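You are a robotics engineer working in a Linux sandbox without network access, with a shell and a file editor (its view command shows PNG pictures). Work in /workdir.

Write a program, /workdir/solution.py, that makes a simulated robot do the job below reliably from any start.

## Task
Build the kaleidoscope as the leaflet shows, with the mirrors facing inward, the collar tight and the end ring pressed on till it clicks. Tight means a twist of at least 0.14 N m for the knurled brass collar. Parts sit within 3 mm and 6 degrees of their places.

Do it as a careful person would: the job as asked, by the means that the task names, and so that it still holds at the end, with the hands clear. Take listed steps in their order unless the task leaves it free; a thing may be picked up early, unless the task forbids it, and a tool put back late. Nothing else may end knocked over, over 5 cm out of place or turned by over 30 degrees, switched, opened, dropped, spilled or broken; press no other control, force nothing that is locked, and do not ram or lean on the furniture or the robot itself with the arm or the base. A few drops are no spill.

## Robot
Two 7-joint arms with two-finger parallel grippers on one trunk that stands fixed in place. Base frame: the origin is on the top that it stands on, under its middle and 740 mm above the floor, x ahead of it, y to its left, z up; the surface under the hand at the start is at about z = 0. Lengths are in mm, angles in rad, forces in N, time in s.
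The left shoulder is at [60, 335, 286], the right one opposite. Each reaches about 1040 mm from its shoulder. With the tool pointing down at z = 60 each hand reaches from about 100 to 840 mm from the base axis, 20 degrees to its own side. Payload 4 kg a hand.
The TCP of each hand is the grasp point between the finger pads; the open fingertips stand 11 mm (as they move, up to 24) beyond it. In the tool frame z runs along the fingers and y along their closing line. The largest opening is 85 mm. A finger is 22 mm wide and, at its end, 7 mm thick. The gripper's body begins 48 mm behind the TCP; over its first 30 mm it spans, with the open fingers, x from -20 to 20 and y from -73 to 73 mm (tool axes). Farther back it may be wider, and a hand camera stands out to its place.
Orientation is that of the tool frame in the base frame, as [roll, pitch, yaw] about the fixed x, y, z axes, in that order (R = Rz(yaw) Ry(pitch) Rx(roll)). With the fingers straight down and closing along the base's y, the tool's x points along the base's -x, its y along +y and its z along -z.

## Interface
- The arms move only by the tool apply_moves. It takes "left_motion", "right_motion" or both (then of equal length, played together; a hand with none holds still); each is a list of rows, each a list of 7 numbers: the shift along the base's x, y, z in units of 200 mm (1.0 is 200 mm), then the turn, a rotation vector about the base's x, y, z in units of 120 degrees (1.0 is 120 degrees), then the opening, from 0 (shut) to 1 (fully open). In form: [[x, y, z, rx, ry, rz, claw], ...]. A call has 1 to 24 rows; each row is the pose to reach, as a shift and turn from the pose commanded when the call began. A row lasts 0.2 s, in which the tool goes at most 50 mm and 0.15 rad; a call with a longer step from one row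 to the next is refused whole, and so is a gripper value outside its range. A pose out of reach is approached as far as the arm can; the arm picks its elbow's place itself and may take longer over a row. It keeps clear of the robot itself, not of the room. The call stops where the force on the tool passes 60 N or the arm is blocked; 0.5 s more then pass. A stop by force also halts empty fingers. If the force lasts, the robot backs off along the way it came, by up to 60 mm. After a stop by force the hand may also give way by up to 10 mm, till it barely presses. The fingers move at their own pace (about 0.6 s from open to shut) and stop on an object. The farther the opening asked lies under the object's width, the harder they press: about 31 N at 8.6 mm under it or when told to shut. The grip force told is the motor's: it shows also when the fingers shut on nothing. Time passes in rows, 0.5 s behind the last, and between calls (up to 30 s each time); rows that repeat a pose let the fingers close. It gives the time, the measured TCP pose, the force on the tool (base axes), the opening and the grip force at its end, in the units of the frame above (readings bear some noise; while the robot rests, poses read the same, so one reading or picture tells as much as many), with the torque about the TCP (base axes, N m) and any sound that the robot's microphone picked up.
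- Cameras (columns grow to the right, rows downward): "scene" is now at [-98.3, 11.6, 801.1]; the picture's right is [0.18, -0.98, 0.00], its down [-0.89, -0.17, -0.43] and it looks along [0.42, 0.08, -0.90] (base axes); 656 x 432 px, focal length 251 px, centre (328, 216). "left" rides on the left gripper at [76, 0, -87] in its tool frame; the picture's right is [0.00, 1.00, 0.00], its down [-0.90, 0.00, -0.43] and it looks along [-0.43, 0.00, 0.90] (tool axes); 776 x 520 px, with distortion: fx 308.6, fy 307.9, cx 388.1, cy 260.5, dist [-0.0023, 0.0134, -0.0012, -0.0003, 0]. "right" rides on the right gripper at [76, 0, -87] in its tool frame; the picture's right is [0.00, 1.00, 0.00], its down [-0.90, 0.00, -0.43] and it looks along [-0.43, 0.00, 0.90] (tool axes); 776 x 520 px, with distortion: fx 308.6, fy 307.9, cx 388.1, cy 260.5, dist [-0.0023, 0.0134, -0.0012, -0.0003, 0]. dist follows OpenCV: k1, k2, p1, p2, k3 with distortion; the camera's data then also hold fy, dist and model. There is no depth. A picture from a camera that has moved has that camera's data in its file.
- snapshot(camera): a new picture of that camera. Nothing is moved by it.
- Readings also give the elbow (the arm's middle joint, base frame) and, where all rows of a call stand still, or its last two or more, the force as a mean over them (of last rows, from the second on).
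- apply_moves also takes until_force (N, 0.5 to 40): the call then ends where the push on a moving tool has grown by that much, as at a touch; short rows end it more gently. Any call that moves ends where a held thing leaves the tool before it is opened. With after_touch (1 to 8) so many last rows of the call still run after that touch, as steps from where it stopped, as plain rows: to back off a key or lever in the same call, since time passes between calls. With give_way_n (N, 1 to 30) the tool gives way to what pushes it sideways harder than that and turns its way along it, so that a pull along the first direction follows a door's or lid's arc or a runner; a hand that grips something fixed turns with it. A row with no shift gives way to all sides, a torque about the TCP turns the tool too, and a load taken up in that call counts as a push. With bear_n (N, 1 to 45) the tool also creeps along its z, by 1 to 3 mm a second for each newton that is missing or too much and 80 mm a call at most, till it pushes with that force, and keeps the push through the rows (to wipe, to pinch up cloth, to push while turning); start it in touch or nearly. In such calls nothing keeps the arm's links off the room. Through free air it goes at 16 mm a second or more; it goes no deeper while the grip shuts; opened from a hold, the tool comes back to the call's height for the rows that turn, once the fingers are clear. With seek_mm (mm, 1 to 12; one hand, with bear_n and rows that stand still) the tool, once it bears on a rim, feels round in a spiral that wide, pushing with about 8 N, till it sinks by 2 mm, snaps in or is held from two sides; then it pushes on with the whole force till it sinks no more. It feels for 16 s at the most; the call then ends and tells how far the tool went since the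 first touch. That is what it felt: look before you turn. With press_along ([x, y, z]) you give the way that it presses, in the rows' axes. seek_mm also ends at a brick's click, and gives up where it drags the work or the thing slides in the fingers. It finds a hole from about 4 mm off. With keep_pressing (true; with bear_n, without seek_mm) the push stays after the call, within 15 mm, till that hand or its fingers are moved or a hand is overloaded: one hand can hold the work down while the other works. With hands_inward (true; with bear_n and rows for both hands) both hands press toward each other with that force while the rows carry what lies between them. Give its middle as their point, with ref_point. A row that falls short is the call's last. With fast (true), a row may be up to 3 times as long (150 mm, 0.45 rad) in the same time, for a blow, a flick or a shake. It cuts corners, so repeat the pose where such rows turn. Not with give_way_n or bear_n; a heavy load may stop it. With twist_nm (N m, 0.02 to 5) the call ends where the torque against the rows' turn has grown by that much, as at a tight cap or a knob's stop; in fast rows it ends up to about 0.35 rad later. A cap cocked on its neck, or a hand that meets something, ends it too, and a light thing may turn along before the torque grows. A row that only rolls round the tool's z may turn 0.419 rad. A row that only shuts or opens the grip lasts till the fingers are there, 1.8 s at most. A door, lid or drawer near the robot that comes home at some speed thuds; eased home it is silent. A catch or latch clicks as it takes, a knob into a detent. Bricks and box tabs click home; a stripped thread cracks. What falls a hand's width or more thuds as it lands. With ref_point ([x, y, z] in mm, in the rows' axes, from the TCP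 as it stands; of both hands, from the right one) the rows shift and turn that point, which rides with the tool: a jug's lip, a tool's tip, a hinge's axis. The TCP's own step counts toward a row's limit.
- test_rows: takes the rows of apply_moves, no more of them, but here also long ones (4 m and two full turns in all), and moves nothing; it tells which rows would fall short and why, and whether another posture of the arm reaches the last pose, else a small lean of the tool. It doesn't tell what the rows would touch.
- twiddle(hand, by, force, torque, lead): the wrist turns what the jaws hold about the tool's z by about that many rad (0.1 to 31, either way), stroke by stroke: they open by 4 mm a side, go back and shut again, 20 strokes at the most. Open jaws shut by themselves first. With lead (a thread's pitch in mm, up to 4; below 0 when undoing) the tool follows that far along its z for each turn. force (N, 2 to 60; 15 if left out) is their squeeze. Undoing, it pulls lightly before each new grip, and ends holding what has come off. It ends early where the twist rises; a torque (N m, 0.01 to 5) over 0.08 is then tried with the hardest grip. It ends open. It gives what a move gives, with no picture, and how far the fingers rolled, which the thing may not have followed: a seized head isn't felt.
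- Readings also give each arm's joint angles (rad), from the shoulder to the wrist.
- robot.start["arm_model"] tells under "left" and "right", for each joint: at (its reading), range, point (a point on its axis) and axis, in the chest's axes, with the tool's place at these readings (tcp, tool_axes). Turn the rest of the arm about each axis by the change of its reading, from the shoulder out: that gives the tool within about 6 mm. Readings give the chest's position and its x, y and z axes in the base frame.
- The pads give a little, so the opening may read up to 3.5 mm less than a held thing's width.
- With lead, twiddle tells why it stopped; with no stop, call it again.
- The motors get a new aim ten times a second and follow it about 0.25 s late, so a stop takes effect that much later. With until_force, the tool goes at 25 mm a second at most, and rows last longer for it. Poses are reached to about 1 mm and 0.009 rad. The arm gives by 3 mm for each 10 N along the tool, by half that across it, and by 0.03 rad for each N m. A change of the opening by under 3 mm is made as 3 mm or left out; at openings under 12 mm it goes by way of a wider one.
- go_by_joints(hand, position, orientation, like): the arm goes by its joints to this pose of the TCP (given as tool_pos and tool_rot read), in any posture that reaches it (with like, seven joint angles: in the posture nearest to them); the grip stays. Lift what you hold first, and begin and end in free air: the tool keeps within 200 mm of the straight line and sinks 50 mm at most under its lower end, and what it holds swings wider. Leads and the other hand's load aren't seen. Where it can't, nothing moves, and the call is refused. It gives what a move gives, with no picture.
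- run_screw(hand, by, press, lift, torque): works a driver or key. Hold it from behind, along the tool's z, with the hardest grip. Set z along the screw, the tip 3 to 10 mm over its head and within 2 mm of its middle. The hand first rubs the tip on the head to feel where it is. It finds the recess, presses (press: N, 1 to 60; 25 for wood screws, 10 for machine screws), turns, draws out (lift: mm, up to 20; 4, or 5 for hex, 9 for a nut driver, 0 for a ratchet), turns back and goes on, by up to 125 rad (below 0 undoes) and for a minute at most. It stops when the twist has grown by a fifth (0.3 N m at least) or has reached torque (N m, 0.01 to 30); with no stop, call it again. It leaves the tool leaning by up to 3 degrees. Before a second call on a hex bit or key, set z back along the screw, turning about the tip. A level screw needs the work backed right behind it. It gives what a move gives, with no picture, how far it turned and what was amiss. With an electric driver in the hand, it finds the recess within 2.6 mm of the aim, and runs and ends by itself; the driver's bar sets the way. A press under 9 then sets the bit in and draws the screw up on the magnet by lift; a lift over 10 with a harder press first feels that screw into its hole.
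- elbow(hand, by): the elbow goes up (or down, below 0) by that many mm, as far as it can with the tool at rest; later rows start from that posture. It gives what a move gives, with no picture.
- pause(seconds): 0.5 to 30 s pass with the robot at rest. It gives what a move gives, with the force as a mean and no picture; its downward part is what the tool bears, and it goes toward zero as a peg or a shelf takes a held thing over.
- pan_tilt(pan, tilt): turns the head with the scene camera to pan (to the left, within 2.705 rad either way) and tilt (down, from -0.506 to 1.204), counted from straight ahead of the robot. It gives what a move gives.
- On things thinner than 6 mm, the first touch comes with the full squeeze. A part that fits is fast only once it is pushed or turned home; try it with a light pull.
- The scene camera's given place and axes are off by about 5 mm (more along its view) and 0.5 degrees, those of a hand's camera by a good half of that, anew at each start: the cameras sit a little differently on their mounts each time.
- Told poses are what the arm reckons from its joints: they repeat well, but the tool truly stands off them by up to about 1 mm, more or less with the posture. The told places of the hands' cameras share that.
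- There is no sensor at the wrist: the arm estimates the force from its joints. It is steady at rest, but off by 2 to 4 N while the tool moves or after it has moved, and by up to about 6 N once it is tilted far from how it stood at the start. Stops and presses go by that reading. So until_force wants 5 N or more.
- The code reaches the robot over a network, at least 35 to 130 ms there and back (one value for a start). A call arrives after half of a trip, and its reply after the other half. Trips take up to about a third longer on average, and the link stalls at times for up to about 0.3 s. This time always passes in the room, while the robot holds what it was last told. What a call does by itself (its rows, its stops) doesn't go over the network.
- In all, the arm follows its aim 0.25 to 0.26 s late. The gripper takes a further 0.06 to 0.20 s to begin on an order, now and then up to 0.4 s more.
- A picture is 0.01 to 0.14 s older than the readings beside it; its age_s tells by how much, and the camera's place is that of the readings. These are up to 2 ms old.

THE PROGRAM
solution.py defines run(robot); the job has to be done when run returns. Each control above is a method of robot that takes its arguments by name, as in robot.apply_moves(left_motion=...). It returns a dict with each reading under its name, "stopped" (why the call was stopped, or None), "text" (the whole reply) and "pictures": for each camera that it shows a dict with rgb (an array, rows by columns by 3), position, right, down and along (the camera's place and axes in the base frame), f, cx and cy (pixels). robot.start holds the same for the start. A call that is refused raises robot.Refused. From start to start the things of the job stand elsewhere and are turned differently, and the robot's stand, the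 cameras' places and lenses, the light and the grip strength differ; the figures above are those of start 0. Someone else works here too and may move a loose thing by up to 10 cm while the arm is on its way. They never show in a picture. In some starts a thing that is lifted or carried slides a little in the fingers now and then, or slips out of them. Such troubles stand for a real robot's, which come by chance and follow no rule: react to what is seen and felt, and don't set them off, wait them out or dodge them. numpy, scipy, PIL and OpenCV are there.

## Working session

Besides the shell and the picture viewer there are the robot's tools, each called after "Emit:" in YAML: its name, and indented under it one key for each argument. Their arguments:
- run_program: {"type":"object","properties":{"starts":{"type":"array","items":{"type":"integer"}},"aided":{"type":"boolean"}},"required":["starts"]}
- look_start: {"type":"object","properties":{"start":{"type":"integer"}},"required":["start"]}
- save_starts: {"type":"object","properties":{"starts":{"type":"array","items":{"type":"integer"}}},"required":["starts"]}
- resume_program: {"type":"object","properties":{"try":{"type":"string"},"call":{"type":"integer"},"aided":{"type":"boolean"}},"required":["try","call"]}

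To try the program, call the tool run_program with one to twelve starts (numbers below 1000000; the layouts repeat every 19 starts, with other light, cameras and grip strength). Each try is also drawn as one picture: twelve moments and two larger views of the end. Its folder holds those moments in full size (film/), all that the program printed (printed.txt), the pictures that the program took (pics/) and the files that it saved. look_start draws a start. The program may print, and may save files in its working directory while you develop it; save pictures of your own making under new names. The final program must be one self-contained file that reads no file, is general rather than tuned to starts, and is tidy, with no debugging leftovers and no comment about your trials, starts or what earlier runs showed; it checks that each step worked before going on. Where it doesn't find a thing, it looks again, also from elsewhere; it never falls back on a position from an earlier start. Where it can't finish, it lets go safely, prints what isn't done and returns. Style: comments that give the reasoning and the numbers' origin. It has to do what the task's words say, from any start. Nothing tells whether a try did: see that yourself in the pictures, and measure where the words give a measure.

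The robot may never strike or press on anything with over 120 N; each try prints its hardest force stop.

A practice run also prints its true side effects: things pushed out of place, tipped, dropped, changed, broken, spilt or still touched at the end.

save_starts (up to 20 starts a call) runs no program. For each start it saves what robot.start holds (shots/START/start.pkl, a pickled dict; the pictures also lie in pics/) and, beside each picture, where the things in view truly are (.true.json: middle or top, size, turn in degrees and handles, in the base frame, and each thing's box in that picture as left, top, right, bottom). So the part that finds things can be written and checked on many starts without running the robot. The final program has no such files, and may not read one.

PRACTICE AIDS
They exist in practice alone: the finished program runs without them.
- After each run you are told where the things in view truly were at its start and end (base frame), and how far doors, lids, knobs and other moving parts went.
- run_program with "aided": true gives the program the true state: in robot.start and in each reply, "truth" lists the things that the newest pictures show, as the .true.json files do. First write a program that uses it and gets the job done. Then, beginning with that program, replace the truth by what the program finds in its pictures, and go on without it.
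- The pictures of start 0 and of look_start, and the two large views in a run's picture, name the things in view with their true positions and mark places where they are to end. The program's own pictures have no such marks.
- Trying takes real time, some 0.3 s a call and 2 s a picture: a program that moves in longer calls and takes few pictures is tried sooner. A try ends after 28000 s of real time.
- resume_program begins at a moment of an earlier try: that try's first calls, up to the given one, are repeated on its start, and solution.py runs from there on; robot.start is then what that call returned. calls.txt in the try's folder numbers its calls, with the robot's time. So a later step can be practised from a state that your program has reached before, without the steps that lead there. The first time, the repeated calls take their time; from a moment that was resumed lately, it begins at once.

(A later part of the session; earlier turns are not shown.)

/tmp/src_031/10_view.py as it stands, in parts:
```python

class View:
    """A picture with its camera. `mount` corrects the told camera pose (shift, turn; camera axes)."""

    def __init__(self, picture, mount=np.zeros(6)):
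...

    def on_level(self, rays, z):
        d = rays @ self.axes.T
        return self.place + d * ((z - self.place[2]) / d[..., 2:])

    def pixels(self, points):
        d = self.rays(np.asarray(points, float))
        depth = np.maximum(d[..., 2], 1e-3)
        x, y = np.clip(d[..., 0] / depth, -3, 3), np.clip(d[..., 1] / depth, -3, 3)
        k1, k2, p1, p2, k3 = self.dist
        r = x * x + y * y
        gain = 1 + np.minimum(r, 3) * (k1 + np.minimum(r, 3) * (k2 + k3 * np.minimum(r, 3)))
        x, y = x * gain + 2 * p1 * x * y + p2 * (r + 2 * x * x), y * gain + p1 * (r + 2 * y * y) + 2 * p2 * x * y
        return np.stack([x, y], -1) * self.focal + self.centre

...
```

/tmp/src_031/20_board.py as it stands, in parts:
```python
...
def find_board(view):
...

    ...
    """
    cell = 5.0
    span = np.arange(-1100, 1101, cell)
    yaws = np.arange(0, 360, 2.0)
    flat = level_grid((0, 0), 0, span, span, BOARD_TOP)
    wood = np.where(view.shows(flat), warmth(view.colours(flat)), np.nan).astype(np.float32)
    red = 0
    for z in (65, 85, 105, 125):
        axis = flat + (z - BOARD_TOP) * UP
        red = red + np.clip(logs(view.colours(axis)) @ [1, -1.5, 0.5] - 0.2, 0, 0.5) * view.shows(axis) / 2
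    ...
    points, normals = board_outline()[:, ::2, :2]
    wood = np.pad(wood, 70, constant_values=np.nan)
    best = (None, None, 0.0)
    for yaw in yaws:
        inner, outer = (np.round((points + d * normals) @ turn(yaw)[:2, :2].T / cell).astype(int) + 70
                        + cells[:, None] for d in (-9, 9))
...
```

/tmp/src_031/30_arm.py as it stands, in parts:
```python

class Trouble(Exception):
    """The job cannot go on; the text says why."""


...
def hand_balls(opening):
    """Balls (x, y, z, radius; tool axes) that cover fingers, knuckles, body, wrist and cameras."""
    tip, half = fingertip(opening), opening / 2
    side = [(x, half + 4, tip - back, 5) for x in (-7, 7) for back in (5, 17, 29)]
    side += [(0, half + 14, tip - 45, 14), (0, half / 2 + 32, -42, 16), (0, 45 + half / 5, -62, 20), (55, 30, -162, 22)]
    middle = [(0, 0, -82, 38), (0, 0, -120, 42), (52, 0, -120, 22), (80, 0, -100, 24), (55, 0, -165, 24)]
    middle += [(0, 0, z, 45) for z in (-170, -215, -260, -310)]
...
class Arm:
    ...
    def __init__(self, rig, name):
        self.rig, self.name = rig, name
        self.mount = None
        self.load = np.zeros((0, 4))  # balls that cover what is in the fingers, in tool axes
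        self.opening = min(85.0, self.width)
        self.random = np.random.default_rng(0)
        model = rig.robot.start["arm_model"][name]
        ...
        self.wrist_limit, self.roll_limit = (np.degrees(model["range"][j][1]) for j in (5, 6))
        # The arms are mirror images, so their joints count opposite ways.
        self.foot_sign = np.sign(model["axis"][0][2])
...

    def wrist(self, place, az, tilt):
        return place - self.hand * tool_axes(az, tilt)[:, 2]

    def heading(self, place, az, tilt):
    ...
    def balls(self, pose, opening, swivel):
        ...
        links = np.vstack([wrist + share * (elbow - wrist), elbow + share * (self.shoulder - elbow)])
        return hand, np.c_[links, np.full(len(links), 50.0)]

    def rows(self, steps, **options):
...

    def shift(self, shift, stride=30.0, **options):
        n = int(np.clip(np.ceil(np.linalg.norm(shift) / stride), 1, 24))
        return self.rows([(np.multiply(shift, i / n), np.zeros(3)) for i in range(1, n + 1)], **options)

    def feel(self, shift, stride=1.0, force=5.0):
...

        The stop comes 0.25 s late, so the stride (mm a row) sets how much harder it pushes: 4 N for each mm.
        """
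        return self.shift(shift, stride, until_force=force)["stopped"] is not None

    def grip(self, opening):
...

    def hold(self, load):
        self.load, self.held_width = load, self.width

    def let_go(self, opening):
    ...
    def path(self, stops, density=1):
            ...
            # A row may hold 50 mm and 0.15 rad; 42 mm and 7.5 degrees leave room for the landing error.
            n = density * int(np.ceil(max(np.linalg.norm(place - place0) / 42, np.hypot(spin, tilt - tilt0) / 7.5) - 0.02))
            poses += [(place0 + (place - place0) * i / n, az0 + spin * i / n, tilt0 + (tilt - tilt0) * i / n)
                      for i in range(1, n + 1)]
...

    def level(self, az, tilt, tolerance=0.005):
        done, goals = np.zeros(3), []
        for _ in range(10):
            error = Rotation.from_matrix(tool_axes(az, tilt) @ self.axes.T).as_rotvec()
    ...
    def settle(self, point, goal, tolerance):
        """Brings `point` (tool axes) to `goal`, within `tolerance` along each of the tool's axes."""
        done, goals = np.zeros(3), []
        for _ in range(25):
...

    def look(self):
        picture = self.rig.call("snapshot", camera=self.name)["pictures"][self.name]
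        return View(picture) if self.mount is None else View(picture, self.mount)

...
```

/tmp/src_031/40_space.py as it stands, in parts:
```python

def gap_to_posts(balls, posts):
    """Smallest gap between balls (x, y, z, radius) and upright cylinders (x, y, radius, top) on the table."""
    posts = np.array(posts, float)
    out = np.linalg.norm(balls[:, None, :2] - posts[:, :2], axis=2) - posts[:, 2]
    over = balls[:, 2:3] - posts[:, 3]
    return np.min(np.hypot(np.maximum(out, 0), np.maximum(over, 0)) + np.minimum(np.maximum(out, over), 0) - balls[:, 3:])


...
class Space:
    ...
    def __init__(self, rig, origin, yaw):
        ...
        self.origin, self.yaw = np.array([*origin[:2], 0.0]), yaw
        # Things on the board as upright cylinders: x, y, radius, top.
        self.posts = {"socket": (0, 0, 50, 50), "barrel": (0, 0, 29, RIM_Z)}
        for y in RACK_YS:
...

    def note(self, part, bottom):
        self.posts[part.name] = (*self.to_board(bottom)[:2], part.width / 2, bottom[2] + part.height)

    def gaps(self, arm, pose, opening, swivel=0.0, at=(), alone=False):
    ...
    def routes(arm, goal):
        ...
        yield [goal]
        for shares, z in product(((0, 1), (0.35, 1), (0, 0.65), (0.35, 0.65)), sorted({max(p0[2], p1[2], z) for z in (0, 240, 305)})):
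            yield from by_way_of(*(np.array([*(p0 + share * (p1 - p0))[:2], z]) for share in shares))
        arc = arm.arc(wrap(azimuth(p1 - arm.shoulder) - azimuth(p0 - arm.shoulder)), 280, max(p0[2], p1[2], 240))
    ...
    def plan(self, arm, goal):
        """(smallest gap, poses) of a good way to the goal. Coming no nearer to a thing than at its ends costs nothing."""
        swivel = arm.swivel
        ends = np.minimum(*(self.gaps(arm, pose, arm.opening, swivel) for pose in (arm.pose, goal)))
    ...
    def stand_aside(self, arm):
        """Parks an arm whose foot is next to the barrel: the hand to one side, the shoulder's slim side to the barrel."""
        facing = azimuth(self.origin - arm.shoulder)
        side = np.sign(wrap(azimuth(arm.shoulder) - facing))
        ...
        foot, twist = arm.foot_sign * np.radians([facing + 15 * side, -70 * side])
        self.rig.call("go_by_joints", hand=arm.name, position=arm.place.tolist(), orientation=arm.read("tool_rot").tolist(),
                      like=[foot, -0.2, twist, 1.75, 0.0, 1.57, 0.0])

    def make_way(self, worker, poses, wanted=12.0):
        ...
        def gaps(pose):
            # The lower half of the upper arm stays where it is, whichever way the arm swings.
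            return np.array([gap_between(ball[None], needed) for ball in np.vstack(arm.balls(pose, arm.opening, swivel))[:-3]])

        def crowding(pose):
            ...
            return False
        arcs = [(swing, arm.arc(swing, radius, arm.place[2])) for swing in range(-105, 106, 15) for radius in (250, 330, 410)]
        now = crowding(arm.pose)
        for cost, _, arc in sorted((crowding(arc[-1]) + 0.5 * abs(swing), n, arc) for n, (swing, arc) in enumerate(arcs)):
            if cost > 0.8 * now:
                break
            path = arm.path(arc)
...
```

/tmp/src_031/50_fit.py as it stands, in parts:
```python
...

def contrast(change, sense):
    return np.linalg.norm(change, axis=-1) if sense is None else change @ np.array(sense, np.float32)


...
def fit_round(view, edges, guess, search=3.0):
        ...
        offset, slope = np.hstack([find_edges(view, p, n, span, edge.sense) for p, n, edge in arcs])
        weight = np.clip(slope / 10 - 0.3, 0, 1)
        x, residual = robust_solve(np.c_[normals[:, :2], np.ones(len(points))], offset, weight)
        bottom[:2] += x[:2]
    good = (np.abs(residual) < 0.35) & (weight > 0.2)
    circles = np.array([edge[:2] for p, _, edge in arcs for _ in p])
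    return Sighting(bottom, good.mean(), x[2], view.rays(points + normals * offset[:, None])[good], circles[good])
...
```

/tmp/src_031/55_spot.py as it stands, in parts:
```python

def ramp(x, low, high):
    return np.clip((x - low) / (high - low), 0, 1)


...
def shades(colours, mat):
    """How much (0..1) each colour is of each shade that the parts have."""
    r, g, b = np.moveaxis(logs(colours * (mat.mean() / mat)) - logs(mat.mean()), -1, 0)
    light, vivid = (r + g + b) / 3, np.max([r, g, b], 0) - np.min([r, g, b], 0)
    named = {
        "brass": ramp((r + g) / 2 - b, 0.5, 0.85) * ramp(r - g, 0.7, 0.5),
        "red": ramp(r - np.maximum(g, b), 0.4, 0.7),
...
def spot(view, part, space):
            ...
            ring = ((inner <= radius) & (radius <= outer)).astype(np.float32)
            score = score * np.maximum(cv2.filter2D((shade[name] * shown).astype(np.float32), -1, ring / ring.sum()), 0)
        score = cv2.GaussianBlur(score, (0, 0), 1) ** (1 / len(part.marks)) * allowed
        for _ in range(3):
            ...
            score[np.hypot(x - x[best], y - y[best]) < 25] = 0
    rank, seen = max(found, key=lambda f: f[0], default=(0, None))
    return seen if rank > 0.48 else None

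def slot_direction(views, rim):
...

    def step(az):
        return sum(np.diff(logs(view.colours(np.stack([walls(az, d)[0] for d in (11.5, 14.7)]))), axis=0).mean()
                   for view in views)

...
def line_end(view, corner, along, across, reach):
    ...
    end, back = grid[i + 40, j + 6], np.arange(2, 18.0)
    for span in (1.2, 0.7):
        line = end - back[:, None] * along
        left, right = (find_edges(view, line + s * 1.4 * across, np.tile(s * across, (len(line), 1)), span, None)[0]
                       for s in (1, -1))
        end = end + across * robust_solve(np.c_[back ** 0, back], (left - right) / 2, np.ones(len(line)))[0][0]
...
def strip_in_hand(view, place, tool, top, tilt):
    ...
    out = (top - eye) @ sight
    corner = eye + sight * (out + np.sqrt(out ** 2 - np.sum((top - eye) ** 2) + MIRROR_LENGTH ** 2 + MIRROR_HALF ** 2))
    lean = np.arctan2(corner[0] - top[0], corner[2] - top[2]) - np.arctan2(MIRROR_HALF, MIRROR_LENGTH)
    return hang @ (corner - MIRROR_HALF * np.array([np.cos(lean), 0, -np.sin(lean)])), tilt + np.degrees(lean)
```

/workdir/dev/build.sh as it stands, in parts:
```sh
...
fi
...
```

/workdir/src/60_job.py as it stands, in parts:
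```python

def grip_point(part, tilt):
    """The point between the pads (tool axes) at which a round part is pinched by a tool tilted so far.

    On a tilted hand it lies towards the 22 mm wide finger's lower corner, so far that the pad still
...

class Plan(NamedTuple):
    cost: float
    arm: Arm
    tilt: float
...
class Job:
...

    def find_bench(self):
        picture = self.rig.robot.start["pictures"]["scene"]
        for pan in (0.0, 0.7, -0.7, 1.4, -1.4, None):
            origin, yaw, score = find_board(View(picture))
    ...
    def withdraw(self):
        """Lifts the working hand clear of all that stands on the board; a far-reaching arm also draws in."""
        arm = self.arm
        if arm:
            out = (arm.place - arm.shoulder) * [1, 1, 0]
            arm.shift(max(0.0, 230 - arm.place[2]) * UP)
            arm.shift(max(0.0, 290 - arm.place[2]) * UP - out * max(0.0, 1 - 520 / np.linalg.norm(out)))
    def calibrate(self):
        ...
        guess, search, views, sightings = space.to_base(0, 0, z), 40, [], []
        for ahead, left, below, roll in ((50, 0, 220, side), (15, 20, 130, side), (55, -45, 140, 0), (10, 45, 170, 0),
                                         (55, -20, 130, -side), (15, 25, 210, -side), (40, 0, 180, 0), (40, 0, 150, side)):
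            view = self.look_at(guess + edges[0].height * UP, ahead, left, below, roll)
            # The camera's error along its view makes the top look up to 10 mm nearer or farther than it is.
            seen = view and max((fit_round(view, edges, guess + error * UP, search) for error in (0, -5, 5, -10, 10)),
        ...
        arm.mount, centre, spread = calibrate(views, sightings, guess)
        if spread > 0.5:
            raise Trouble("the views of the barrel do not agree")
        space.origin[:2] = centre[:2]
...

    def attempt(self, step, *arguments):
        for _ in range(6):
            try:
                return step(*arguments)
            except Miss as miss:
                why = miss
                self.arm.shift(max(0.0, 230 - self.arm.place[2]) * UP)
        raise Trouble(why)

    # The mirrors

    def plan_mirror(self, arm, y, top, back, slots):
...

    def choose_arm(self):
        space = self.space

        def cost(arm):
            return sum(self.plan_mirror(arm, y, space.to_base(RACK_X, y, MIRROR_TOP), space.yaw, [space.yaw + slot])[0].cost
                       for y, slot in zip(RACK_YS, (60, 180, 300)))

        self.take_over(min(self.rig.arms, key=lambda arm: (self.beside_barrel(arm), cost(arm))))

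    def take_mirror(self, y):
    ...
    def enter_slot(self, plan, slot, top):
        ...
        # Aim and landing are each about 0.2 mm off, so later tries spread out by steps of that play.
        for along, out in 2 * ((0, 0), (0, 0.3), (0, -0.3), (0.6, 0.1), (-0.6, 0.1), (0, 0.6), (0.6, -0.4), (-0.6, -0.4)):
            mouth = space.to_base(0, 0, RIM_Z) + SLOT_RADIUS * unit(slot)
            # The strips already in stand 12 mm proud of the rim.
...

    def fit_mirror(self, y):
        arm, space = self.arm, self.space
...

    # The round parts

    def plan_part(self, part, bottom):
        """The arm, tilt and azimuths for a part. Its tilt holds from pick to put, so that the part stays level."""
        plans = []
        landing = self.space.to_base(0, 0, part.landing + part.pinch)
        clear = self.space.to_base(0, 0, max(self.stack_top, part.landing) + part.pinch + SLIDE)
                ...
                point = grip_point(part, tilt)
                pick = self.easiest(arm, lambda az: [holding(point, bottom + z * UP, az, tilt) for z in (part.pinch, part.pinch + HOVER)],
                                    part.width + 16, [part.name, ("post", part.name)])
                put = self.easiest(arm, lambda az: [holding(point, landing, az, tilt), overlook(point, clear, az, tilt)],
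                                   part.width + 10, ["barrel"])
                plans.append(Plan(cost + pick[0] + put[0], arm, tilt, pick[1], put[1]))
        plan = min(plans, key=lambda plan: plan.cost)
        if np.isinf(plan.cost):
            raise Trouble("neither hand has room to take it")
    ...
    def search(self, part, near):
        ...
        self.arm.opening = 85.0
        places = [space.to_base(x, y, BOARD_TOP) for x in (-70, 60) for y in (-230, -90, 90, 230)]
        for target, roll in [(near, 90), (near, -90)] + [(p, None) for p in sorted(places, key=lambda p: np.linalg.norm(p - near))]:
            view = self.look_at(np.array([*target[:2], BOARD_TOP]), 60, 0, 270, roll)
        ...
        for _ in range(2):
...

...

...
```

```bash
cd /workdir; cp -r src /tmp/src_034; mv src/50_fit.py src/22_fit.py; mv src/55_spot.py src/24_spot.py
cat > src/00_head.py <<'EOF'
"""Builds the kaleidoscope as its leaflet shows.

The order is: three mirror strips into the barrel's slots, blue backs outward; the brass collar, screwed tight;
the clear pane; the chip dish; the frosted pane; the red end ring, pressed on till it clicks.

The scene camera finds the board that holds the kit. A slot leaves its strip about 0.4 mm of play, far less than
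the cameras' told places are off, so a hand's camera is first calibrated on the barrel's top. Each part is then
looked for just before it is taken, set down by feel, and looked at again in its place.

Lengths are in mm, forces in N and angles in degrees, unless rad is said. A tool pose is (place, azimuth, tilt).
The board's frame has its origin on the table under the barrel's axis, x toward the leaflet, y toward the rack.
"""
from itertools import product
from typing import NamedTuple

import cv2
import numpy as np
from scipy.ndimage import gaussian_filter1d
from scipy.optimize import least_squares
from scipy.spatial.transform import Rotation

# Sizes measured on the kit, in the board's frame.
BOARD_TOP = 20.0
BOARD_X, BOARD_Y = (-60.0, 130.0), (-280.0, 280.0)
RIM_Z, RIM_R = 142.0, 21.35  # the top of the barrel's brass neck
SLOT_RADIUS, SLOT_AIM = 11.3, 11.6  # from the barrel's axis to a seated strip, and to the middle of a slot's mouth
MIRROR_LENGTH, MIRROR_HALF = 122.0, 14.0  # a strip is 122 by 28 by 3
MIRROR_TOP, MIRROR_SEATED = 142.0, 154.0  # the height of its top in the rack and in the barrel
RACK_X, RACK_YS, RACK_TOP = -25.0, (105.0, 170.0, 235.0), 50.0
POST_RADIUS = 13.0  # of the posts that the panes lie on
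PITCH = 1.5  # of the collar's thread

# The robot.
CAMERA = np.array([76.0, 0.0, -87.0])  # a hand camera's told place in its tool's axes
SHOULDER = 56.0  # the radius round an arm's foot that the robot keeps its hands out of

# Choices.
TIGHT = 0.3  # N m: twice the 0.14 asked, since the twist is only estimated from the arm's joints
MIRROR_GRIP = 20.0  # how far the fingertips reach down over a strip: most of a pad, so that it does not pivot
HOVER = 45.0  # a round part is looked at from, and lifted to, this much higher: over its 30 mm tall neighbours
SLIDE = 10.0  # room that is kept under a carried part in case it slides down in the fingers

UP = np.array([0.0, 0.0, 1.0])


def unit(degrees):
    """The level unit vector at this azimuth."""
    a = np.radians(degrees)
    return np.stack([np.cos(a), np.sin(a), 0 * a], -1)


def turn(degrees):
    """The rotation about the vertical by this angle."""
    c, s = np.cos(np.radians(degrees)), np.sin(np.radians(degrees))
    return np.array([[c, -s, 0], [s, c, 0], [0, 0, 1.0]])


def wrap(degrees):
    return (degrees + 180) % 360 - 180


def azimuth(v):
    return np.degrees(np.arctan2(v[1], v[0]))
EOF
cat > src/05_parts.py <<'EOF'


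# ---------------------------------------------------------------------------------------------- The round parts

class Edge(NamedTuple):
    """A circular edge of a round thing."""
    radius: float
    height: float  # over the thing's bottom
    arc: str = "all"  # or only the "near" or "far" half, where it is the thing's silhouette
    sense: tuple = None  # weights of red, green and blue that rise outward across it; None: any change of colour
    bore: float = None  # for the end of a bore, its other end's height: it shows only through that end


class Part(NamedTuple):
    """A round part of the kit. Sizes are measured on the parts; places are in the board's frame."""
    name: str
    width: float
    height: float
    home: tuple  # where the board presents it: the first place to look
    marks: tuple  # rings (from radius, to radius, shade) that tell it from above; a repeated one counts double
    edges: tuple  # its outline on the board
    pinch: float  # height at which the pads hold it
    depth: float  # how far the fingertips' lowest corner reaches below that
    landing: float  # height of its bottom over the table when it meets the barrel's stack
    seat: float  # the same when it is fully home
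    seated: tuple  # its outline there


BRASS, GREEN = (1, 0.6, -0.6), (-1, 1.5, -0.5)
LIGHTER, DARKER = (0.6, 0.6, 0.6), (-0.6, -0.6, -0.6)
RIM = (Edge(RIM_R, 0, "all", BRASS),)
# The dish is as dark as the mat, so there only its glass floor, seen through its bore, shows where it is.
WINDOW = (Edge(18.8, 14.2, "near", DARKER, 2.3), Edge(18.8, 2.3, "far", DARKER, 14.2))

COLLAR = Part(
    "collar", width=56, height=30, home=(80, 170, 20),
    marks=((0, 11, "dark"), (19, 25, "brass"), (19, 25, "brass")),
    edges=(Edge(16.8, 22.5, "all", BRASS), Edge(28.1, 0.9, "near", (-1, -0.3, 1.3))),
    pinch=16, depth=10, landing=139.5, seat=135.0,
    seated=(Edge(16.8, 22.5, "all", (1, 0, -1)),))
CLEAR = Part(
    "clear pane", width=44, height=3, home=(-20, -115, 38),
    marks=((15, 21, "glass"), (15, 21, "glass"), (26, 31, "not glass")),
    edges=(Edge(22, 2.9, "far", (0, -1, 0)), Edge(22, 0.4, "near", (0, -1, 0))),
    pinch=1.5, depth=3.0, landing=166.5, seat=157.3,
    seated=(Edge(22.2, 2.2, "all", (0.5, -1, -0.5)), Edge(17, 0, "all", (1, 0, -1))))
DISH = Part(
    "chip dish", width=50.5, height=16.4, home=(-20, -210, 20),
    marks=((0, 12, "chips"), (20, 24, "dark"), (20, 24, "grey")),
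    edges=WINDOW,
    pinch=11, depth=4.5, landing=160.5, seat=160.5,
    seated=WINDOW + (Edge(25.2, 16.4, "far", LIGHTER),))
FROSTED = Part(
    "frosted pane", width=44, height=4, home=(70, -115, 38),
    marks=((0, 19, "white"), (0, 19, "white"), (27, 32, "not white")),
    edges=(Edge(22.1, 3.2, "far", DARKER), Edge(22.1, 0.1, "near", DARKER)),
    pinch=2, depth=3.2, landing=178.2, seat=175.0,
    seated=(Edge(21.7, 4.1, "all", DARKER),))
RING = Part(
    "end ring", width=57, height=23.4, home=(70, -210, 20),
    marks=((0, 10, "not red"), (20, 27, "red"), (20, 27, "red")),
    edges=(Edge(28.7, 23.3, "far", (-1.5, 1.5, 0)), Edge(28.8, 0, "near", (-1.5, 1.5, 0)),
           Edge(17.9, 23.3, "all", (1.5, -0.7, 0))),
    pinch=16, depth=9, landing=161.3, seat=160.0,
    seated=(Edge(18, 23.4, "near", DARKER), Edge(18, 20.7, "far", DARKER), Edge(28.6, 23.4, "far", (-1, 2, 0))))
ROUND_PARTS = (COLLAR, CLEAR, DISH, FROSTED, RING)  # in the leaflet's order
EOF
python3 - <<'EOF'
import sys; sys.path.insert(0,'dev')
from sub import sub
def hdr(t): return '# ' + '-'*(109-len(t)) + ' ' + t
sub('05_parts.py','# ---------------------------------------------------------------------------------------------- The round parts', hdr('The round parts'))
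sub('10_view.py','\nclass View:','\n\n'+hdr('Seeing')+'\n\nclass View:')
sub('10_view.py','''    def on_level(self, rays, z):
''','''    def on_level(self, rays, z):
        """Where these rays meet the height z."""
''')
sub('10_view.py','''    def pixels(self, points):
        d = self.rays(np.asarray(points, float))
        depth = np.maximum(d[..., 2], 1e-3)
        x, y = np.clip(d[..., 0] / depth, -3, 3), np.clip(d[..., 1] / depth, -3, 3)
        k1, k2, p1, p2, k3 = self.dist
        r = x * x + y * y
        gain = 1 + np.minimum(r, 3) * (k1 + np.minimum(r, 3) * (k2 + k3 * np.minimum(r, 3)))
''','''    def pixels(self, points):
        """OpenCV's lens model. The limits of 3 lie outside the picture and keep far-off points from folding back."""
        d = self.rays(np.asarray(points, float))
        depth = np.maximum(d[..., 2], 1e-3)
        x, y = np.clip(d[..., 0] / depth, -3, 3), np.clip(d[..., 1] / depth, -3, 3)
        k1, k2, p1, p2, k3 = self.dist
        r = x * x + y * y
        gain = np.polyval([k3, k2, k1, 1], np.minimum(r, 3))
''')
s=open('src/20_board.py').read(); open('src/20_board.py','w').write('\n'+s)
sub('20_board.py','''    cell = 5.0
    span = np.arange(-1100, 1101, cell)
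    yaws = np.arange(0, 360, 2.0)
''','''    cell = 5.0
    span = np.arange(-1100, 1101, cell)  # all that the arms can reach
''')
sub('20_board.py','''    for z in (65, 85, 105, 125):
''','''    for z in (65, 85, 105, 125):  # the red stretch between the socket and the brass neck
''')
sub('20_board.py','''    wood = np.pad(wood, 70, constant_values=np.nan)
''','''    pad = 70  # cells: more than the board's farthest corner
    wood = np.pad(wood, pad, constant_values=np.nan)
''')
sub('20_board.py','for yaw in yaws:','for yaw in np.arange(0, 360, 2.0):')
sub('20_board.py','.astype(int) + 70','.astype(int) + pad')
s=open('src/22_fit.py').read(); open('src/22_fit.py','w').write('\n'+s)
sub('22_fit.py','''def contrast(change, sense):
''','''def contrast(change, sense):
    """A change of colour as one number (see Edge.sense)."""
''')
sub('22_fit.py','''        weight = np.clip(slope / 10 - 0.3, 0, 1)
''','''        # A slope under 3 grey levels a mm is grain; from 13 on it counts in full.
        weight = np.clip(slope / 10 - 0.3, 0, 1)
''')
sub('22_fit.py','''    good = (np.abs(residual) < 0.35) & (weight > 0.2)
''','''    good = (np.abs(residual) < 0.35) & (weight > 0.2)  # 0.35 mm: most of a pixel at working distance
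''')
s=open('src/24_spot.py').read(); open('src/24_spot.py','w').write('\n'+s)
sub('24_spot.py','''def ramp(x, low, high):
''','''def ramp(x, low, high):
    """0 at `low`, 1 at `high`, level beyond them."""
''')
sub('24_spot.py','''    """How much (0..1) each colour is of each shade that the parts have."""
''','''    """How much (0..1) each colour is of each shade that the parts have.

    Colours are log ratios to the mat's. Each ramp runs from where the other things end to where that shade begins.
    """
''')
sub('24_spot.py','''    rank, seen = max(found, key=lambda f: f[0], default=(0, None))
''','''    # About half of the outline must be there, at the right size.
    rank, seen = max(found, key=lambda f: f[0], default=(0, None))
''')
sub('24_spot.py','''            score = score * np.maximum(cv2.filter2D((shade[name] * shown).astype(np.float32), -1, ring / ring.sum()), 0)
''','''            share = cv2.filter2D((shade[name] * shown).astype(np.float32), -1, ring / ring.sum())
            score = score * np.maximum(share, 0)
''')
sub('24_spot.py','''    def step(az):
''','''    def step(az):
        """The rise in brightness from within the slots to their back walls, 13.1 mm from the axis."""
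''')
sub('24_spot.py','''    for span in (1.2, 0.7):
        line = end - back[:, None] * along
        left, right = (find_edges(view, line + s * 1.4 * across, np.tile(s * across, (len(line), 1)), span, None)[0]
''','''    # The line's middle lies between its two sides, half the strip's thickness away; then its end is refined.
    for span in (1.2, 0.7):
        line = end - back[:, None] * along
        left, right = (find_edges(view, line + s * 1.4 * across, np.tile(s * across, (len(line), 1)), span, None)[0]
''')
sub('24_spot.py','''    corner = eye + sight * (out + np.sqrt(out ** 2 - np.sum((top - eye) ** 2) + MIRROR_LENGTH ** 2 + MIRROR_HALF ** 2))
''','''    out += np.sqrt(out ** 2 - np.sum((top - eye) ** 2) + MIRROR_LENGTH ** 2 + MIRROR_HALF ** 2)
    corner = eye + sight * out
''')
sub('30_arm.py','\nclass Trouble(Exception):','\n\n'+hdr('The arms')+'\n\nclass Trouble(Exception):')
sub('30_arm.py','''    """Balls (x, y, z, radius; tool axes) that cover fingers, knuckles, body, wrist and cameras."""
    tip, half = fingertip(opening), opening / 2
    side = [(x, half + 4, tip - back, 5) for x in (-7, 7) for back in (5, 17, 29)]
    side += [(0, half + 14, tip - 45, 14), (0, half / 2 + 32, -42, 16), (0, 45 + half / 5, -62, 20), (55, 30, -162, 22)]
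''','''    """Balls (x, y, z, radius; tool axes) that cover fingers, knuckles, body, wrist and cameras, as measured."""
    tip, half = fingertip(opening), opening / 2
    side = [(x, half + 4, tip - back, 5) for x in (-7, 7) for back in (5, 17, 29)]
    side += [(0, half + 14, tip - 45, 14), (0, half / 2 + 32, -42, 16), (0, 45 + half / 5, -62, 20)]
    side += [(55, 30, -162, 22)]
''')
sub('30_arm.py','''        self.opening = min(85.0, self.width)
        self.random''','''        self.held_width = None
        self.opening = min(85.0, self.width)  # as commanded with the next move
        self.random''')
sub('30_arm.py','''        self.mount = None
''','''        self.mount = None  # the camera's correction, once it is calibrated
''')
sub('30_arm.py','''    def wrist(self, place, az, tilt):
''','''    def wrist(self, place, az, tilt):
        """Where the wrist's axes meet at this pose."""
''')
sub('30_arm.py','''        return hand, np.c_[links, np.full(len(links), 50.0)]
''','''        return hand, np.c_[links, np.full(len(links), 50.0)]  # the links are under 100 mm thick
''')
sub('30_arm.py','''        return self.shift(shift, stride, until_force=force)["stopped"] is not None
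''','''        return self.shift(shift, stride, until_force=force)["stopped"] is not None
''')
sub('30_arm.py','''        The stop comes 0.25 s late, so the stride (mm a row) sets how much harder it pushes: 4 N for each mm.
''','''        The stop comes 0.25 s late, so the stride (mm a row) sets how much harder it pushes: 4 N for each mm.
        The force reading is up to 4 N off on the move, so 5 N is the lightest touch that can be trusted.
''')
sub('30_arm.py','''    def shift(self, shift, stride=30.0, **options):
''','''    def shift(self, shift, stride=30.0, **options):
        """A straight move at `stride` mm a row."""
''')
sub('30_arm.py','''    def hold(self, load):
''','''    def hold(self, load):
        """From here on, every move checks that the thing is still in the fingers."""
''')
sub('30_arm.py','''            n = density * int(np.ceil(max(np.linalg.norm(place - place0) / 42, np.hypot(spin, tilt - tilt0) / 7.5) - 0.02))
''','''            rows = max(np.linalg.norm(place - place0) / 42, np.hypot(spin, tilt - tilt0) / 7.5)
            n = density * int(np.ceil(rows - 0.02))
''')
sub('30_arm.py','''    def level(self, az, tilt, tolerance=0.005):
''','''    def level(self, az, tilt, tolerance=0.005):
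        """Turns the tool to this azimuth and tilt, within `tolerance` (rad) about each axis."""
''')
sub('30_arm.py','''        """Brings `point` (tool axes) to `goal`, within `tolerance` along each of the tool's axes."""
''','''        """Brings `point` (tool axes) to `goal`, within `tolerance` along the azimuth, across it and in height."""
''')
sub('30_arm.py','''    def look(self):
''','''    def look(self):
        """A new picture from this hand's camera."""
''')
sub('40_space.py','\n\ndef gap_to_posts','\n\n'+hdr('Free space')+'\n\ndef gap_to_posts')
sub('40_space.py','''    return np.min(np.hypot(np.maximum(out, 0), np.maximum(over, 0)) + np.minimum(np.maximum(out, over), 0) - balls[:, 3:])
''','''    outside, inside = np.hypot(np.maximum(out, 0), np.maximum(over, 0)), np.minimum(np.maximum(out, over), 0)
    return np.min(outside + inside - balls[:, 3:])
''')
sub('40_space.py','''        # Things on the board as upright cylinders: x, y, radius, top.
''','''        # Things on the board as upright cylinders that cover them: x, y, radius, top.
''')
sub('40_space.py','''    def note(self, part, bottom):
''','''    def note(self, part, bottom):
        """Records where a round part lies."""
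''')
sub('40_space.py','''        for shares, z in product(((0, 1), (0.35, 1), (0, 0.65), (0.35, 0.65)), sorted({max(p0[2], p1[2], z) for z in (0, 240, 305)})):
''','''        # At 240 mm an empty hand clears the finished barrel; at 305 mm a hanging strip clears the seated ones.
        heights = sorted({max(p0[2], p1[2], z) for z in (0, 240, 305)})
        for shares, z in product(((0, 1), (0.35, 1), (0, 0.65), (0.35, 0.65)), heights):
''')
sub('40_space.py','''        """(smallest gap, poses) of a good way to the goal. Coming no nearer to a thing than at its ends costs nothing."""
''','''        """(smallest gap, poses) of a good way to the goal. A gap that is as small at an end does not count."""
''')
sub('40_space.py','''        """Parks an arm whose foot is next to the barrel: the hand to one side, the shoulder's slim side to the barrel."""
''','''        """Parks an arm whose foot is next to the barrel: hand to one side, the shoulder's slim side to the barrel."""
''')
sub('40_space.py','''        self.rig.call("go_by_joints", hand=arm.name, position=arm.place.tolist(), orientation=arm.read("tool_rot").tolist(),
                      like=[foot, -0.2, twist, 1.75, 0.0, 1.57, 0.0])
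''','''        self.rig.call("go_by_joints", hand=arm.name, position=arm.place.tolist(),
                      orientation=arm.read("tool_rot").tolist(), like=[foot, -0.2, twist, 1.75, 0.0, 1.57, 0.0])
''')
sub('40_space.py','''            return np.array([gap_between(ball[None], needed) for ball in np.vstack(arm.balls(pose, arm.opening, swivel))[:-3]])
''','''            balls = np.vstack(arm.balls(pose, arm.opening, swivel))[:-3]
            return np.array([gap_between(ball[None], needed) for ball in balls])
''')
sub('40_space.py','''        arcs = [(swing, arm.arc(swing, radius, arm.place[2])) for swing in range(-105, 106, 15) for radius in (250, 330, 410)]
        now = crowding(arm.pose)
        for cost, _, arc in sorted((crowding(arc[-1]) + 0.5 * abs(swing), n, arc) for n, (swing, arc) in enumerate(arcs)):
            if cost > 0.8 * now:
''','''        swings = list(product(range(-105, 106, 15), (250, 330, 410)))
        arcs = [arm.arc(swing, radius, arm.place[2]) for swing, radius in swings]
        costs = [crowding(arc[-1]) + 0.5 * abs(swing) for arc, (swing, _) in zip(arcs, swings)]
        now = crowding(arm.pose)
        for cost, arc in sorted(zip(costs, arcs), key=lambda pair: pair[0]):
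            # A swing has to ease the crowding by a fifth to be worth it.
            if cost > 0.8 * now:
''')
J='60_job.py'
sub(J,'\n\ndef grip_point','\n\n'+hdr('The job')+'\n\ndef grip_point')
sub(J,'''class Plan(NamedTuple):
''','''class Plan(NamedTuple):
    """How a part is taken to the barrel."""
''')
sub(J,'''    def find_bench(self):
''','''    def find_bench(self):
        """Finds the board in the scene camera's picture, turning the head if need be."""
''')
sub(J,'''        """Lifts the working hand clear of all that stands on the board; a far-reaching arm also draws in."""
''','''        """Lifts the working hand clear of all that stands on the board; a far-reaching arm also draws in.

        At 230 mm the fingertips are over the finished barrel (184 mm), at 290 mm well clear of it.
        """
''')
sub(J,'''        for ahead, left, below, roll in ((50, 0, 220, side), (15, 20, 130, side), (55, -45, 140, 0), (10, 45, 170, 0),
                                         (55, -20, 130, -side), (15, 25, 210, -side), (40, 0, 180, 0), (40, 0, 150, side)):
            view = self.look_at(guess + edges[0].height * UP, ahead, left, below, roll)
''','''        # Six views spread over the picture, the heights and the wrist's rolls; the last two are spares.
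        for stand in ((50, 0, 220, side), (15, 20, 130, side), (55, -45, 140, 0), (10, 45, 170, 0),
                      (55, -20, 130, -side), (15, 25, 210, -side), (40, 0, 180, 0), (40, 0, 150, side)):
            view = self.look_at(guess + edges[0].height * UP, *stand)
''')
sub(J,'''        if spread > 0.5:
''','''        if spread > 0.5:  # a pixel at this distance
''')
sub(J,'''    def attempt(self, step, *arguments):
        for _ in range(6):
            try:
                return step(*arguments)
            except Miss as miss:
                why = miss
                self.arm.shift(max(0.0, 230 - self.arm.place[2]) * UP)
        raise Trouble(why)
''','''    def attempt(self, step, *arguments):
        """Runs a step, starting over from above the board as long as it only misses."""
        reasons = []
        for _ in range(6):
            try:
                return step(*arguments)
            except Miss as miss:
                reasons.append(str(miss))
                self.arm.shift(max(0.0, 230 - self.arm.place[2]) * UP)
        raise Trouble("; ".join(dict.fromkeys(reasons)))
''')
sub(J,'''    def choose_arm(self):
        space = self.space

        def cost(arm):
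            return sum(self.plan_mirror(arm, y, space.to_base(RACK_X, y, MIRROR_TOP), space.yaw, [space.yaw + slot])[0].cost
                       for y, slot in zip(RACK_YS, (60, 180, 300)))
''','''    def choose_arm(self):
        """Starts with the arm that has the most room for the three strips."""
        space = self.space

        def cost(arm):
            plans = (self.plan_mirror(arm, y, space.to_base(RACK_X, y, MIRROR_TOP), space.yaw, [space.yaw + slot])
                     for y, slot in zip(RACK_YS, (60, 180, 300)))
            return sum(plan.cost for plan, _ in plans)
''')
sub(J,'''        for along, out in 2 * ((0, 0), (0, 0.3), (0, -0.3), (0.6, 0.1), (-0.6, 0.1), (0, 0.6), (0.6, -0.4), (-0.6, -0.4)):
''','''        spread = ((0, 0), (0, 0.3), (0, -0.3), (0.6, 0.1), (-0.6, 0.1), (0, 0.6), (0.6, -0.4), (-0.6, -0.4))
        for along, out in 2 * spread:
''')
a=open('src/'+J).read(); i=a.index('    def fit_mirror(self, y):'); j=a.index('    # The round parts')
a=a[:i]+'''    def lower_strip(self):
        """Goes down till the fingertips are level with the seated strips' tops; the strip slides the rest by itself."""
        arm = self.arm
        for _ in range(3):
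            rest = min(arm.where([x, 0, fingertip(3)])[2] for x in (-11, 11)) - (MIRROR_SEATED + 0.5)
            if rest < 3 or not arm.feel(-rest * UP, 5, 7):
                break
        arm.let_go(14)

    def fit_mirror(self, y):
        """Takes the strip at rack place y into a slot, and checks that it has gone all the way down."""
        arm, space = self.arm, self.space
        plan, slot, top = self.take_mirror(y)
        seated = space.to_base(0, 0, MIRROR_SEATED) + SLOT_AIM * unit(slot)
        try:
            self.enter_slot(plan, slot, top)
            self.lower_strip()
        except Slip:
            # Right over its slot it may have dropped home by itself, which the look below tells.
            if np.linalg.norm((arm.where(top) - seated)[:2]) > 5:
                raise
            self.lower_strip()
        self.grow_stack(MIRROR_SEATED)
        for _ in range(3):
            arm.shift(30 * UP)
            # From here each mm that it stands too high moves its far end by 0.7 mm in the picture.
            seen = find_strip(arm.look(), seated, plan.put, (12, 2))
            if seen is not None and np.linalg.norm(seen - seated) < 1.6:
                self.slots.remove(slot)
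                return
            arm.grip(0)
            arm.feel(seated - 3 * UP - arm.where([0, 0, fingertip(0)]), 2, 8)
        raise Miss("the strip does not sit in its slot")

'''+a[j:]
open('src/'+J,'w').write(a)
sub(J,'''                pick = self.easiest(arm, lambda az: [holding(point, bottom + z * UP, az, tilt) for z in (part.pinch, part.pinch + HOVER)],
                                    part.width + 16, [part.name, ("post", part.name)])
                put = self.easiest(arm, lambda az: [holding(point, landing, az, tilt), overlook(point, clear, az, tilt)],
                                   part.width + 10, ["barrel"])
''','''                pick = self.easiest(
                    arm, lambda az: [holding(point, pinch + z * UP, az, tilt) for z in (0, HOVER)],
                    part.width + 16, [part.name, ("post", part.name)])
                put = self.easiest(
                    arm, lambda az: [holding(point, landing, az, tilt), overlook(point, clear, az, tilt)],
                    part.width + 10, ["barrel"])
''')
sub(J,'''        plans = []
        landing =''','''        plans, pinch = [], bottom + part.pinch * UP
        landing =''')
sub(J,'''        places = [space.to_base(x, y, BOARD_TOP) for x in (-70, 60) for y in (-230, -90, 90, 230)]
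        for target, roll in [(near, 90), (near, -90)] + [(p, None) for p in sorted(places, key=lambda p: np.linalg.norm(p - near))]:
''','''        # From 270 mm up, these eight pictures cover the board and the table round it.
        places = [space.to_base(x, y, BOARD_TOP) for x in (-70, 60) for y in (-230, -90, 90, 230)]
        places.sort(key=lambda place: np.linalg.norm(place - near))
        for target, roll in [(near, 90), (near, -90)] + [(place, None) for place in places]:
''')
sub(J,'''            space.travel(arm, overlook(point, space.origin + clear, az, tilt), [holding(point, space.origin + clear, az, tilt)])
''','''            over = space.origin + clear
            space.travel(arm, overlook(point, over, az, tilt), [holding(point, over, az, tilt)])
''')
sub(J,'''    def fit_part(self, part):
''','''    def fit_part(self, part):
        """Takes a round part to the barrel, fastens it if it is one to be fastened, and checks its place."""
''')
sub(J,'''    def clear_away(self):
''','''    def clear_away(self):
        """Leaves the hands empty and clear of the work."""
''')
sub(J,'''        except (Trouble, robot.Refused) as trouble:
            print(f"Stopped at''','''        except Exception as trouble:  # a refused call or a failed fit must also end with a safe, empty hand
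            print(f"Stopped at''')
sub(J,'''    except (Trouble, robot.Refused) as trouble:
        print(f"The hand''','''    except Exception as trouble:
        print(f"The hand''')
EOF
dev/build.sh final; awk 'length > 120 {print FILENAME": "FNR": "length}' solution.py; python3 -m pyflakes solution.py 2>&1 | head; python3 -m pycodestyle --max-line-length=120 solution.py 2>&1 | head -20
```

```text
1528 solution.py
python3.13: No module named pyflakes
python3.13: No module named pycodestyle
```

```bash
cd /workdir; python3 - <<'EOF'
import ast,re
s=open('solution.py').read(); t=ast.parse(s)
names=[n.name for n in ast.walk(t) if isinstance(n,(ast.FunctionDef,ast.ClassDef))]
for n in ast.walk(t):
    if isinstance(n,ast.Assign) and n.col_offset==0:
        for x in ast.walk(n.targets[0]):
            if isinstance(x,ast.Name): names.append(x.id)
for n in names:
    if len(re.findall(r'\b'+n+r'\b',s))<2: print('unused',n)
print([n.name for n in ast.walk(t) if isinstance(n,(ast.FunctionDef,ast.ClassDef)) and not ast.get_docstring(n)])
EOF
cat dev/fake.py | head -60; time python3 dev/fake.py 0 2 5 2>&1 | tail -20
```

```text
unused run
['wrap', 'azimuth', 'Sighting', 'moved', 'gap_between', 'run', '__init__', 'remount', 'shows', 'misfit', 'walls', '__init__', 'read', 'place', 'axes', 'width', 'az', 'tilt', 'pose', 'grip', 'let_go', 'go', '__init__', 'call', 'other', '__init__', 'to_base', 'to_board', '__init__', 'stack_top', 'grow_stack', 'gaps', 'crowding', 'cost', 'excess']
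# kinematic stand-in: checks the planning on saved starts without the simulator
import sys,pickle,json,time,glob
exec(''.join(open(f).read() for f in sorted(glob.glob('/workdir/src/[0-8]*.py'))))
np.set_printoptions(precision=0,suppress=True,linewidth=170)
B=json.load(open('/workdir/dev/boards.json'))
class Fake:
    class Refused(Exception): pass
    def __init__(s,n):
        s.start=pickle.load(open(f'/workdir/shots/{n}/start.pkl','rb'));s.st=dict(s.start);s.t=0;s.held=0;s.log=[];s.tw=0
    def put(s,arm,p,R):
        sw=arm.swivel;h=arm.name;r0=arm.roll(*arm.pose)
        s.st[h+'_tool_pos']=list(p);s.st[h+'_tool_rot']=list(Rotation.from_matrix(R).as_euler('xyz'))
        az=azimuth(R[:,1])-90;t=np.degrees(np.arcsin(-R[2,0]))
        m,u,sd=arm.elbow_circle(arm.wrist(p,az,t));s.st[h+'_elbow']=list(m+u*np.cos(sw)+sd*np.sin(sw))
        q=list(s.st[h+'_joint angles']);q[6]+=-arm.roll_sign*np.radians(wrap(arm.roll(p,az,t)-r0));s.st[h+'_joint angles']=q
        job.rig.reply={**job.rig.reply,**s.st}
        if job.space:
            g=job.space.gaps(arm,arm.pose,arm.opening,sw);g[1:3]=99
            s.least=np.minimum(getattr(s,'least',g),g);s.q7=max(getattr(s,'q7',0),abs(np.degrees(q[6])) if q[5]>0 else 0)
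    def apply_moves(s,left_motion=None,right_motion=None,**k):
        arm=job.rig.arms[left_motion is None];rows=np.array(left_motion or right_motion);assert 1<=len(rows)<=24
        p,R=arm.place,arm.axes;lp,lr=np.zeros(3),Rotation.identity()
        for r in rows:
            d,w=r[:3]*200,Rotation.from_rotvec(r[3:6]*np.radians(120))
            assert np.linalg.norm(d-lp)<=50 and (w*lr.inv()).magnitude()<=.15,(d-lp,(w*lr.inv()).magnitude())
            lp,lr=d,w;s.put(arm,p+d,w.as_matrix()@R)
        s.t+=.5+.2*len(rows)
        s.st[arm.name+'_grip_width']=max(rows[-1,6]*85,s.held)
        return {**s.st,'stopped':None,'text':'heard: snap'}
    def twiddle(s,hand,by,**k):
        s.t+=8;arm=job.rig.arms[hand=='right'];s.tw+=by;stop=s.tw>19
        if s.tw==by: s.log.append('twiddle %.0f from roll %.0f'%(np.degrees(by),arm.roll(*arm.pose)))
        for i in range(10): s.put(arm,arm.place,turn(-np.degrees(by)/10)@arm.axes)
        return {**s.st,'stopped':'torque asked for' if stop else None,'text':'','fingers rolled':.1 if stop else by}
    def elbow(s,hand,by):
        arm=job.rig.arms[hand=='right'];m,u,sd=arm.elbow_circle(arm.wrist(*arm.pose));s.st[hand+'_elbow']=list(m+u);s.log.append('ELBOW');return dict(s.st)
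    def go_by_joints(s,hand,like,**k):
        s.st[hand+'_joint angles']=list(like);arm=job.rig.arms[hand=='right'];m,u,sd=arm.elbow_circle(arm.wrist(*arm.pose));s.st[hand+'_elbow']=list(m+u*.99+sd*.1);s.log.append('JOINTS');return dict(s.st)
    def snapshot(s,camera): return {'pictures':{camera:s.start['pictures'][camera]}}
def S(b): return Sighting(np.array(b,float),1,0,None,None)
def true(x,y,z): return np.array([*b[:2],0])+turn(b[2])@[x,y,z]
find_board=lambda v:(np.array(b[:2])+[15,-10],b[2]+1,1.5)
fit_round=lambda v,e,g,search=3:S(true(0,0,g[2]))
calibrate=lambda v,s,g:(np.zeros(6),s[0].bottom,.1)
slot_direction=lambda v,c:(b[2]+60)%120
def find_strip(v,g,az,r): R.held=2.6;return g
shows_blue=lambda *a:True
mat_colour=lambda *a:0
strip_in_hand=lambda v,p,t,top,tl:(top-122*UP@tool_axes(0,tl),tl)
fit_held=lambda v,p,b,t:(1,b,UP)
MOVED={}
def spot(v,part,sp): R.held=part.width;return S(true(*MOVED.get(part.name,part.home)))
_pp=Job.plan_part
def pp(s,part,bt):
    r=_pp(s,part,bt);R.log.append('%s %s t%d c%.0f'%(part.name[:5],r.arm.name[0],r.tilt,r.cost));return r
Job.plan_part=pp
_es=Job.enter_slot
def es(s,plan,slot,top): R.log.append('m %s t%d c%.0f'%(plan.arm.name[0],plan.tilt,plan.cost));_es(s,plan,slot,top)
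Job.enter_slot=es
_mw=Space.make_way
start 0 The kaleidoscope is built.
   t 297 cpu 3 [ 24.  99.  99.  40. 184.  44. 161. 144.] q7 147 m l t0 c6 | m l t0 c11 | m l t0 c17 | colla l t0 c3 | twiddle 150 from roll 90 | clear l t5 c12 | chip  l t0 c9 | frost l t0 c4 | end r l t0 c6
start 2 The kaleidoscope is built.
   t 363 cpu 6 [ 5. 99. 99.  9. 16. 71.  8. 22.] q7 167 JOINTS | m l t0 c8 | m l t0 c70 | m l t20 c113 | colla l t0 c12 | twiddle 120 from roll 140 | clear r t25 c52 | WAY [113.  86. 290.] | clear r t25 c40 | chip  r t25 c37 | frost r t5 c15 | end r r t0 c14
start 5 The kaleidoscope is built.
   t 299 cpu 4 [ 50.  99.  99.  44. 184.  66.  97. 232.] q7 151 m l t0 c6 | m l t0 c10 | m l t0 c17 | colla l t0 c2 | twiddle 150 from roll 70 | clear l t20 c32 | chip  l t15 c29 | frost l t0 c6 | end r l t0 c8
real	0m14.937s
user	0m14.744s
sys	0m0.172s
```

```bash
cd /workdir; cat > dev/x_dropbarrel.py <<'EOF'

# experiment: let go of things when they are about over the barrel
_R = np.random.default_rng()
_MODE = 'mirror' if _R.random() < 0.33 else 'round'
if _MODE == 'mirror': Job.fit_part = lambda s, p: None
else: Job.fit_mirror = lambda s, y: None
_ARMED = {'n': None, 'done': set(), 'job': None}
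def _drop(arm, what):
    job = _ARMED['job']
    at = job.space.to_board(arm.place)
    arm.let_go(arm.held_width + 10)
    job.rig.call('pause', seconds=1); arm.look()
    print('!!! dropped', what, at.round(), [(job.space.to_board(np.array(t['centre'])).round().tolist(), t.get('tilt')) for t in job.rig.reply['truth'] if what.split()[0] in t['name']])
    raise Slip('test')
_land = Job.land_part
def _land2(self, part, plan, point):
    arm, space = self.arm, self.space; _ARMED['job'] = self
    if part.name not in _ARMED['done']:
        _ARMED['done'].add(part.name)
        clear = (max(self.stack_top, part.landing) + part.pinch + SLIDE) * UP
        space.travel(arm, overlook(point, space.origin + clear, plan.put, plan.tilt))
        off = _R.choice([0, 0, 0, 0, 2, 5, 12, 45])
        arm.go(holding(point, space.origin + clear + (6 + off / 5) * UP + off * unit(plan.put), plan.put, plan.tilt))
        _drop(arm, part.name + ' off %d' % off)
    return _land(self, part, plan, point)
Job.land_part = _land2
_enter = Job.enter_slot
def _enter2(self, plan, slot, top):
    _ARMED['job'] = self
    _enter(self, plan, slot, top)
    n = len(_ARMED['done']); _ARMED['done'].add(n)
    if n == 0: self.arm.feel(-40 * UP, 5, 7)
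    if n == 2: self.arm.shift(_R.choice([8, 20]) * UP)
    _drop(self.arm, 'mirror %d' % n)
Job.enter_slot = _enter2
EOF
dev/build.sh - dev/x_dropbarrel.py
```

```text
1674 solution.py
```

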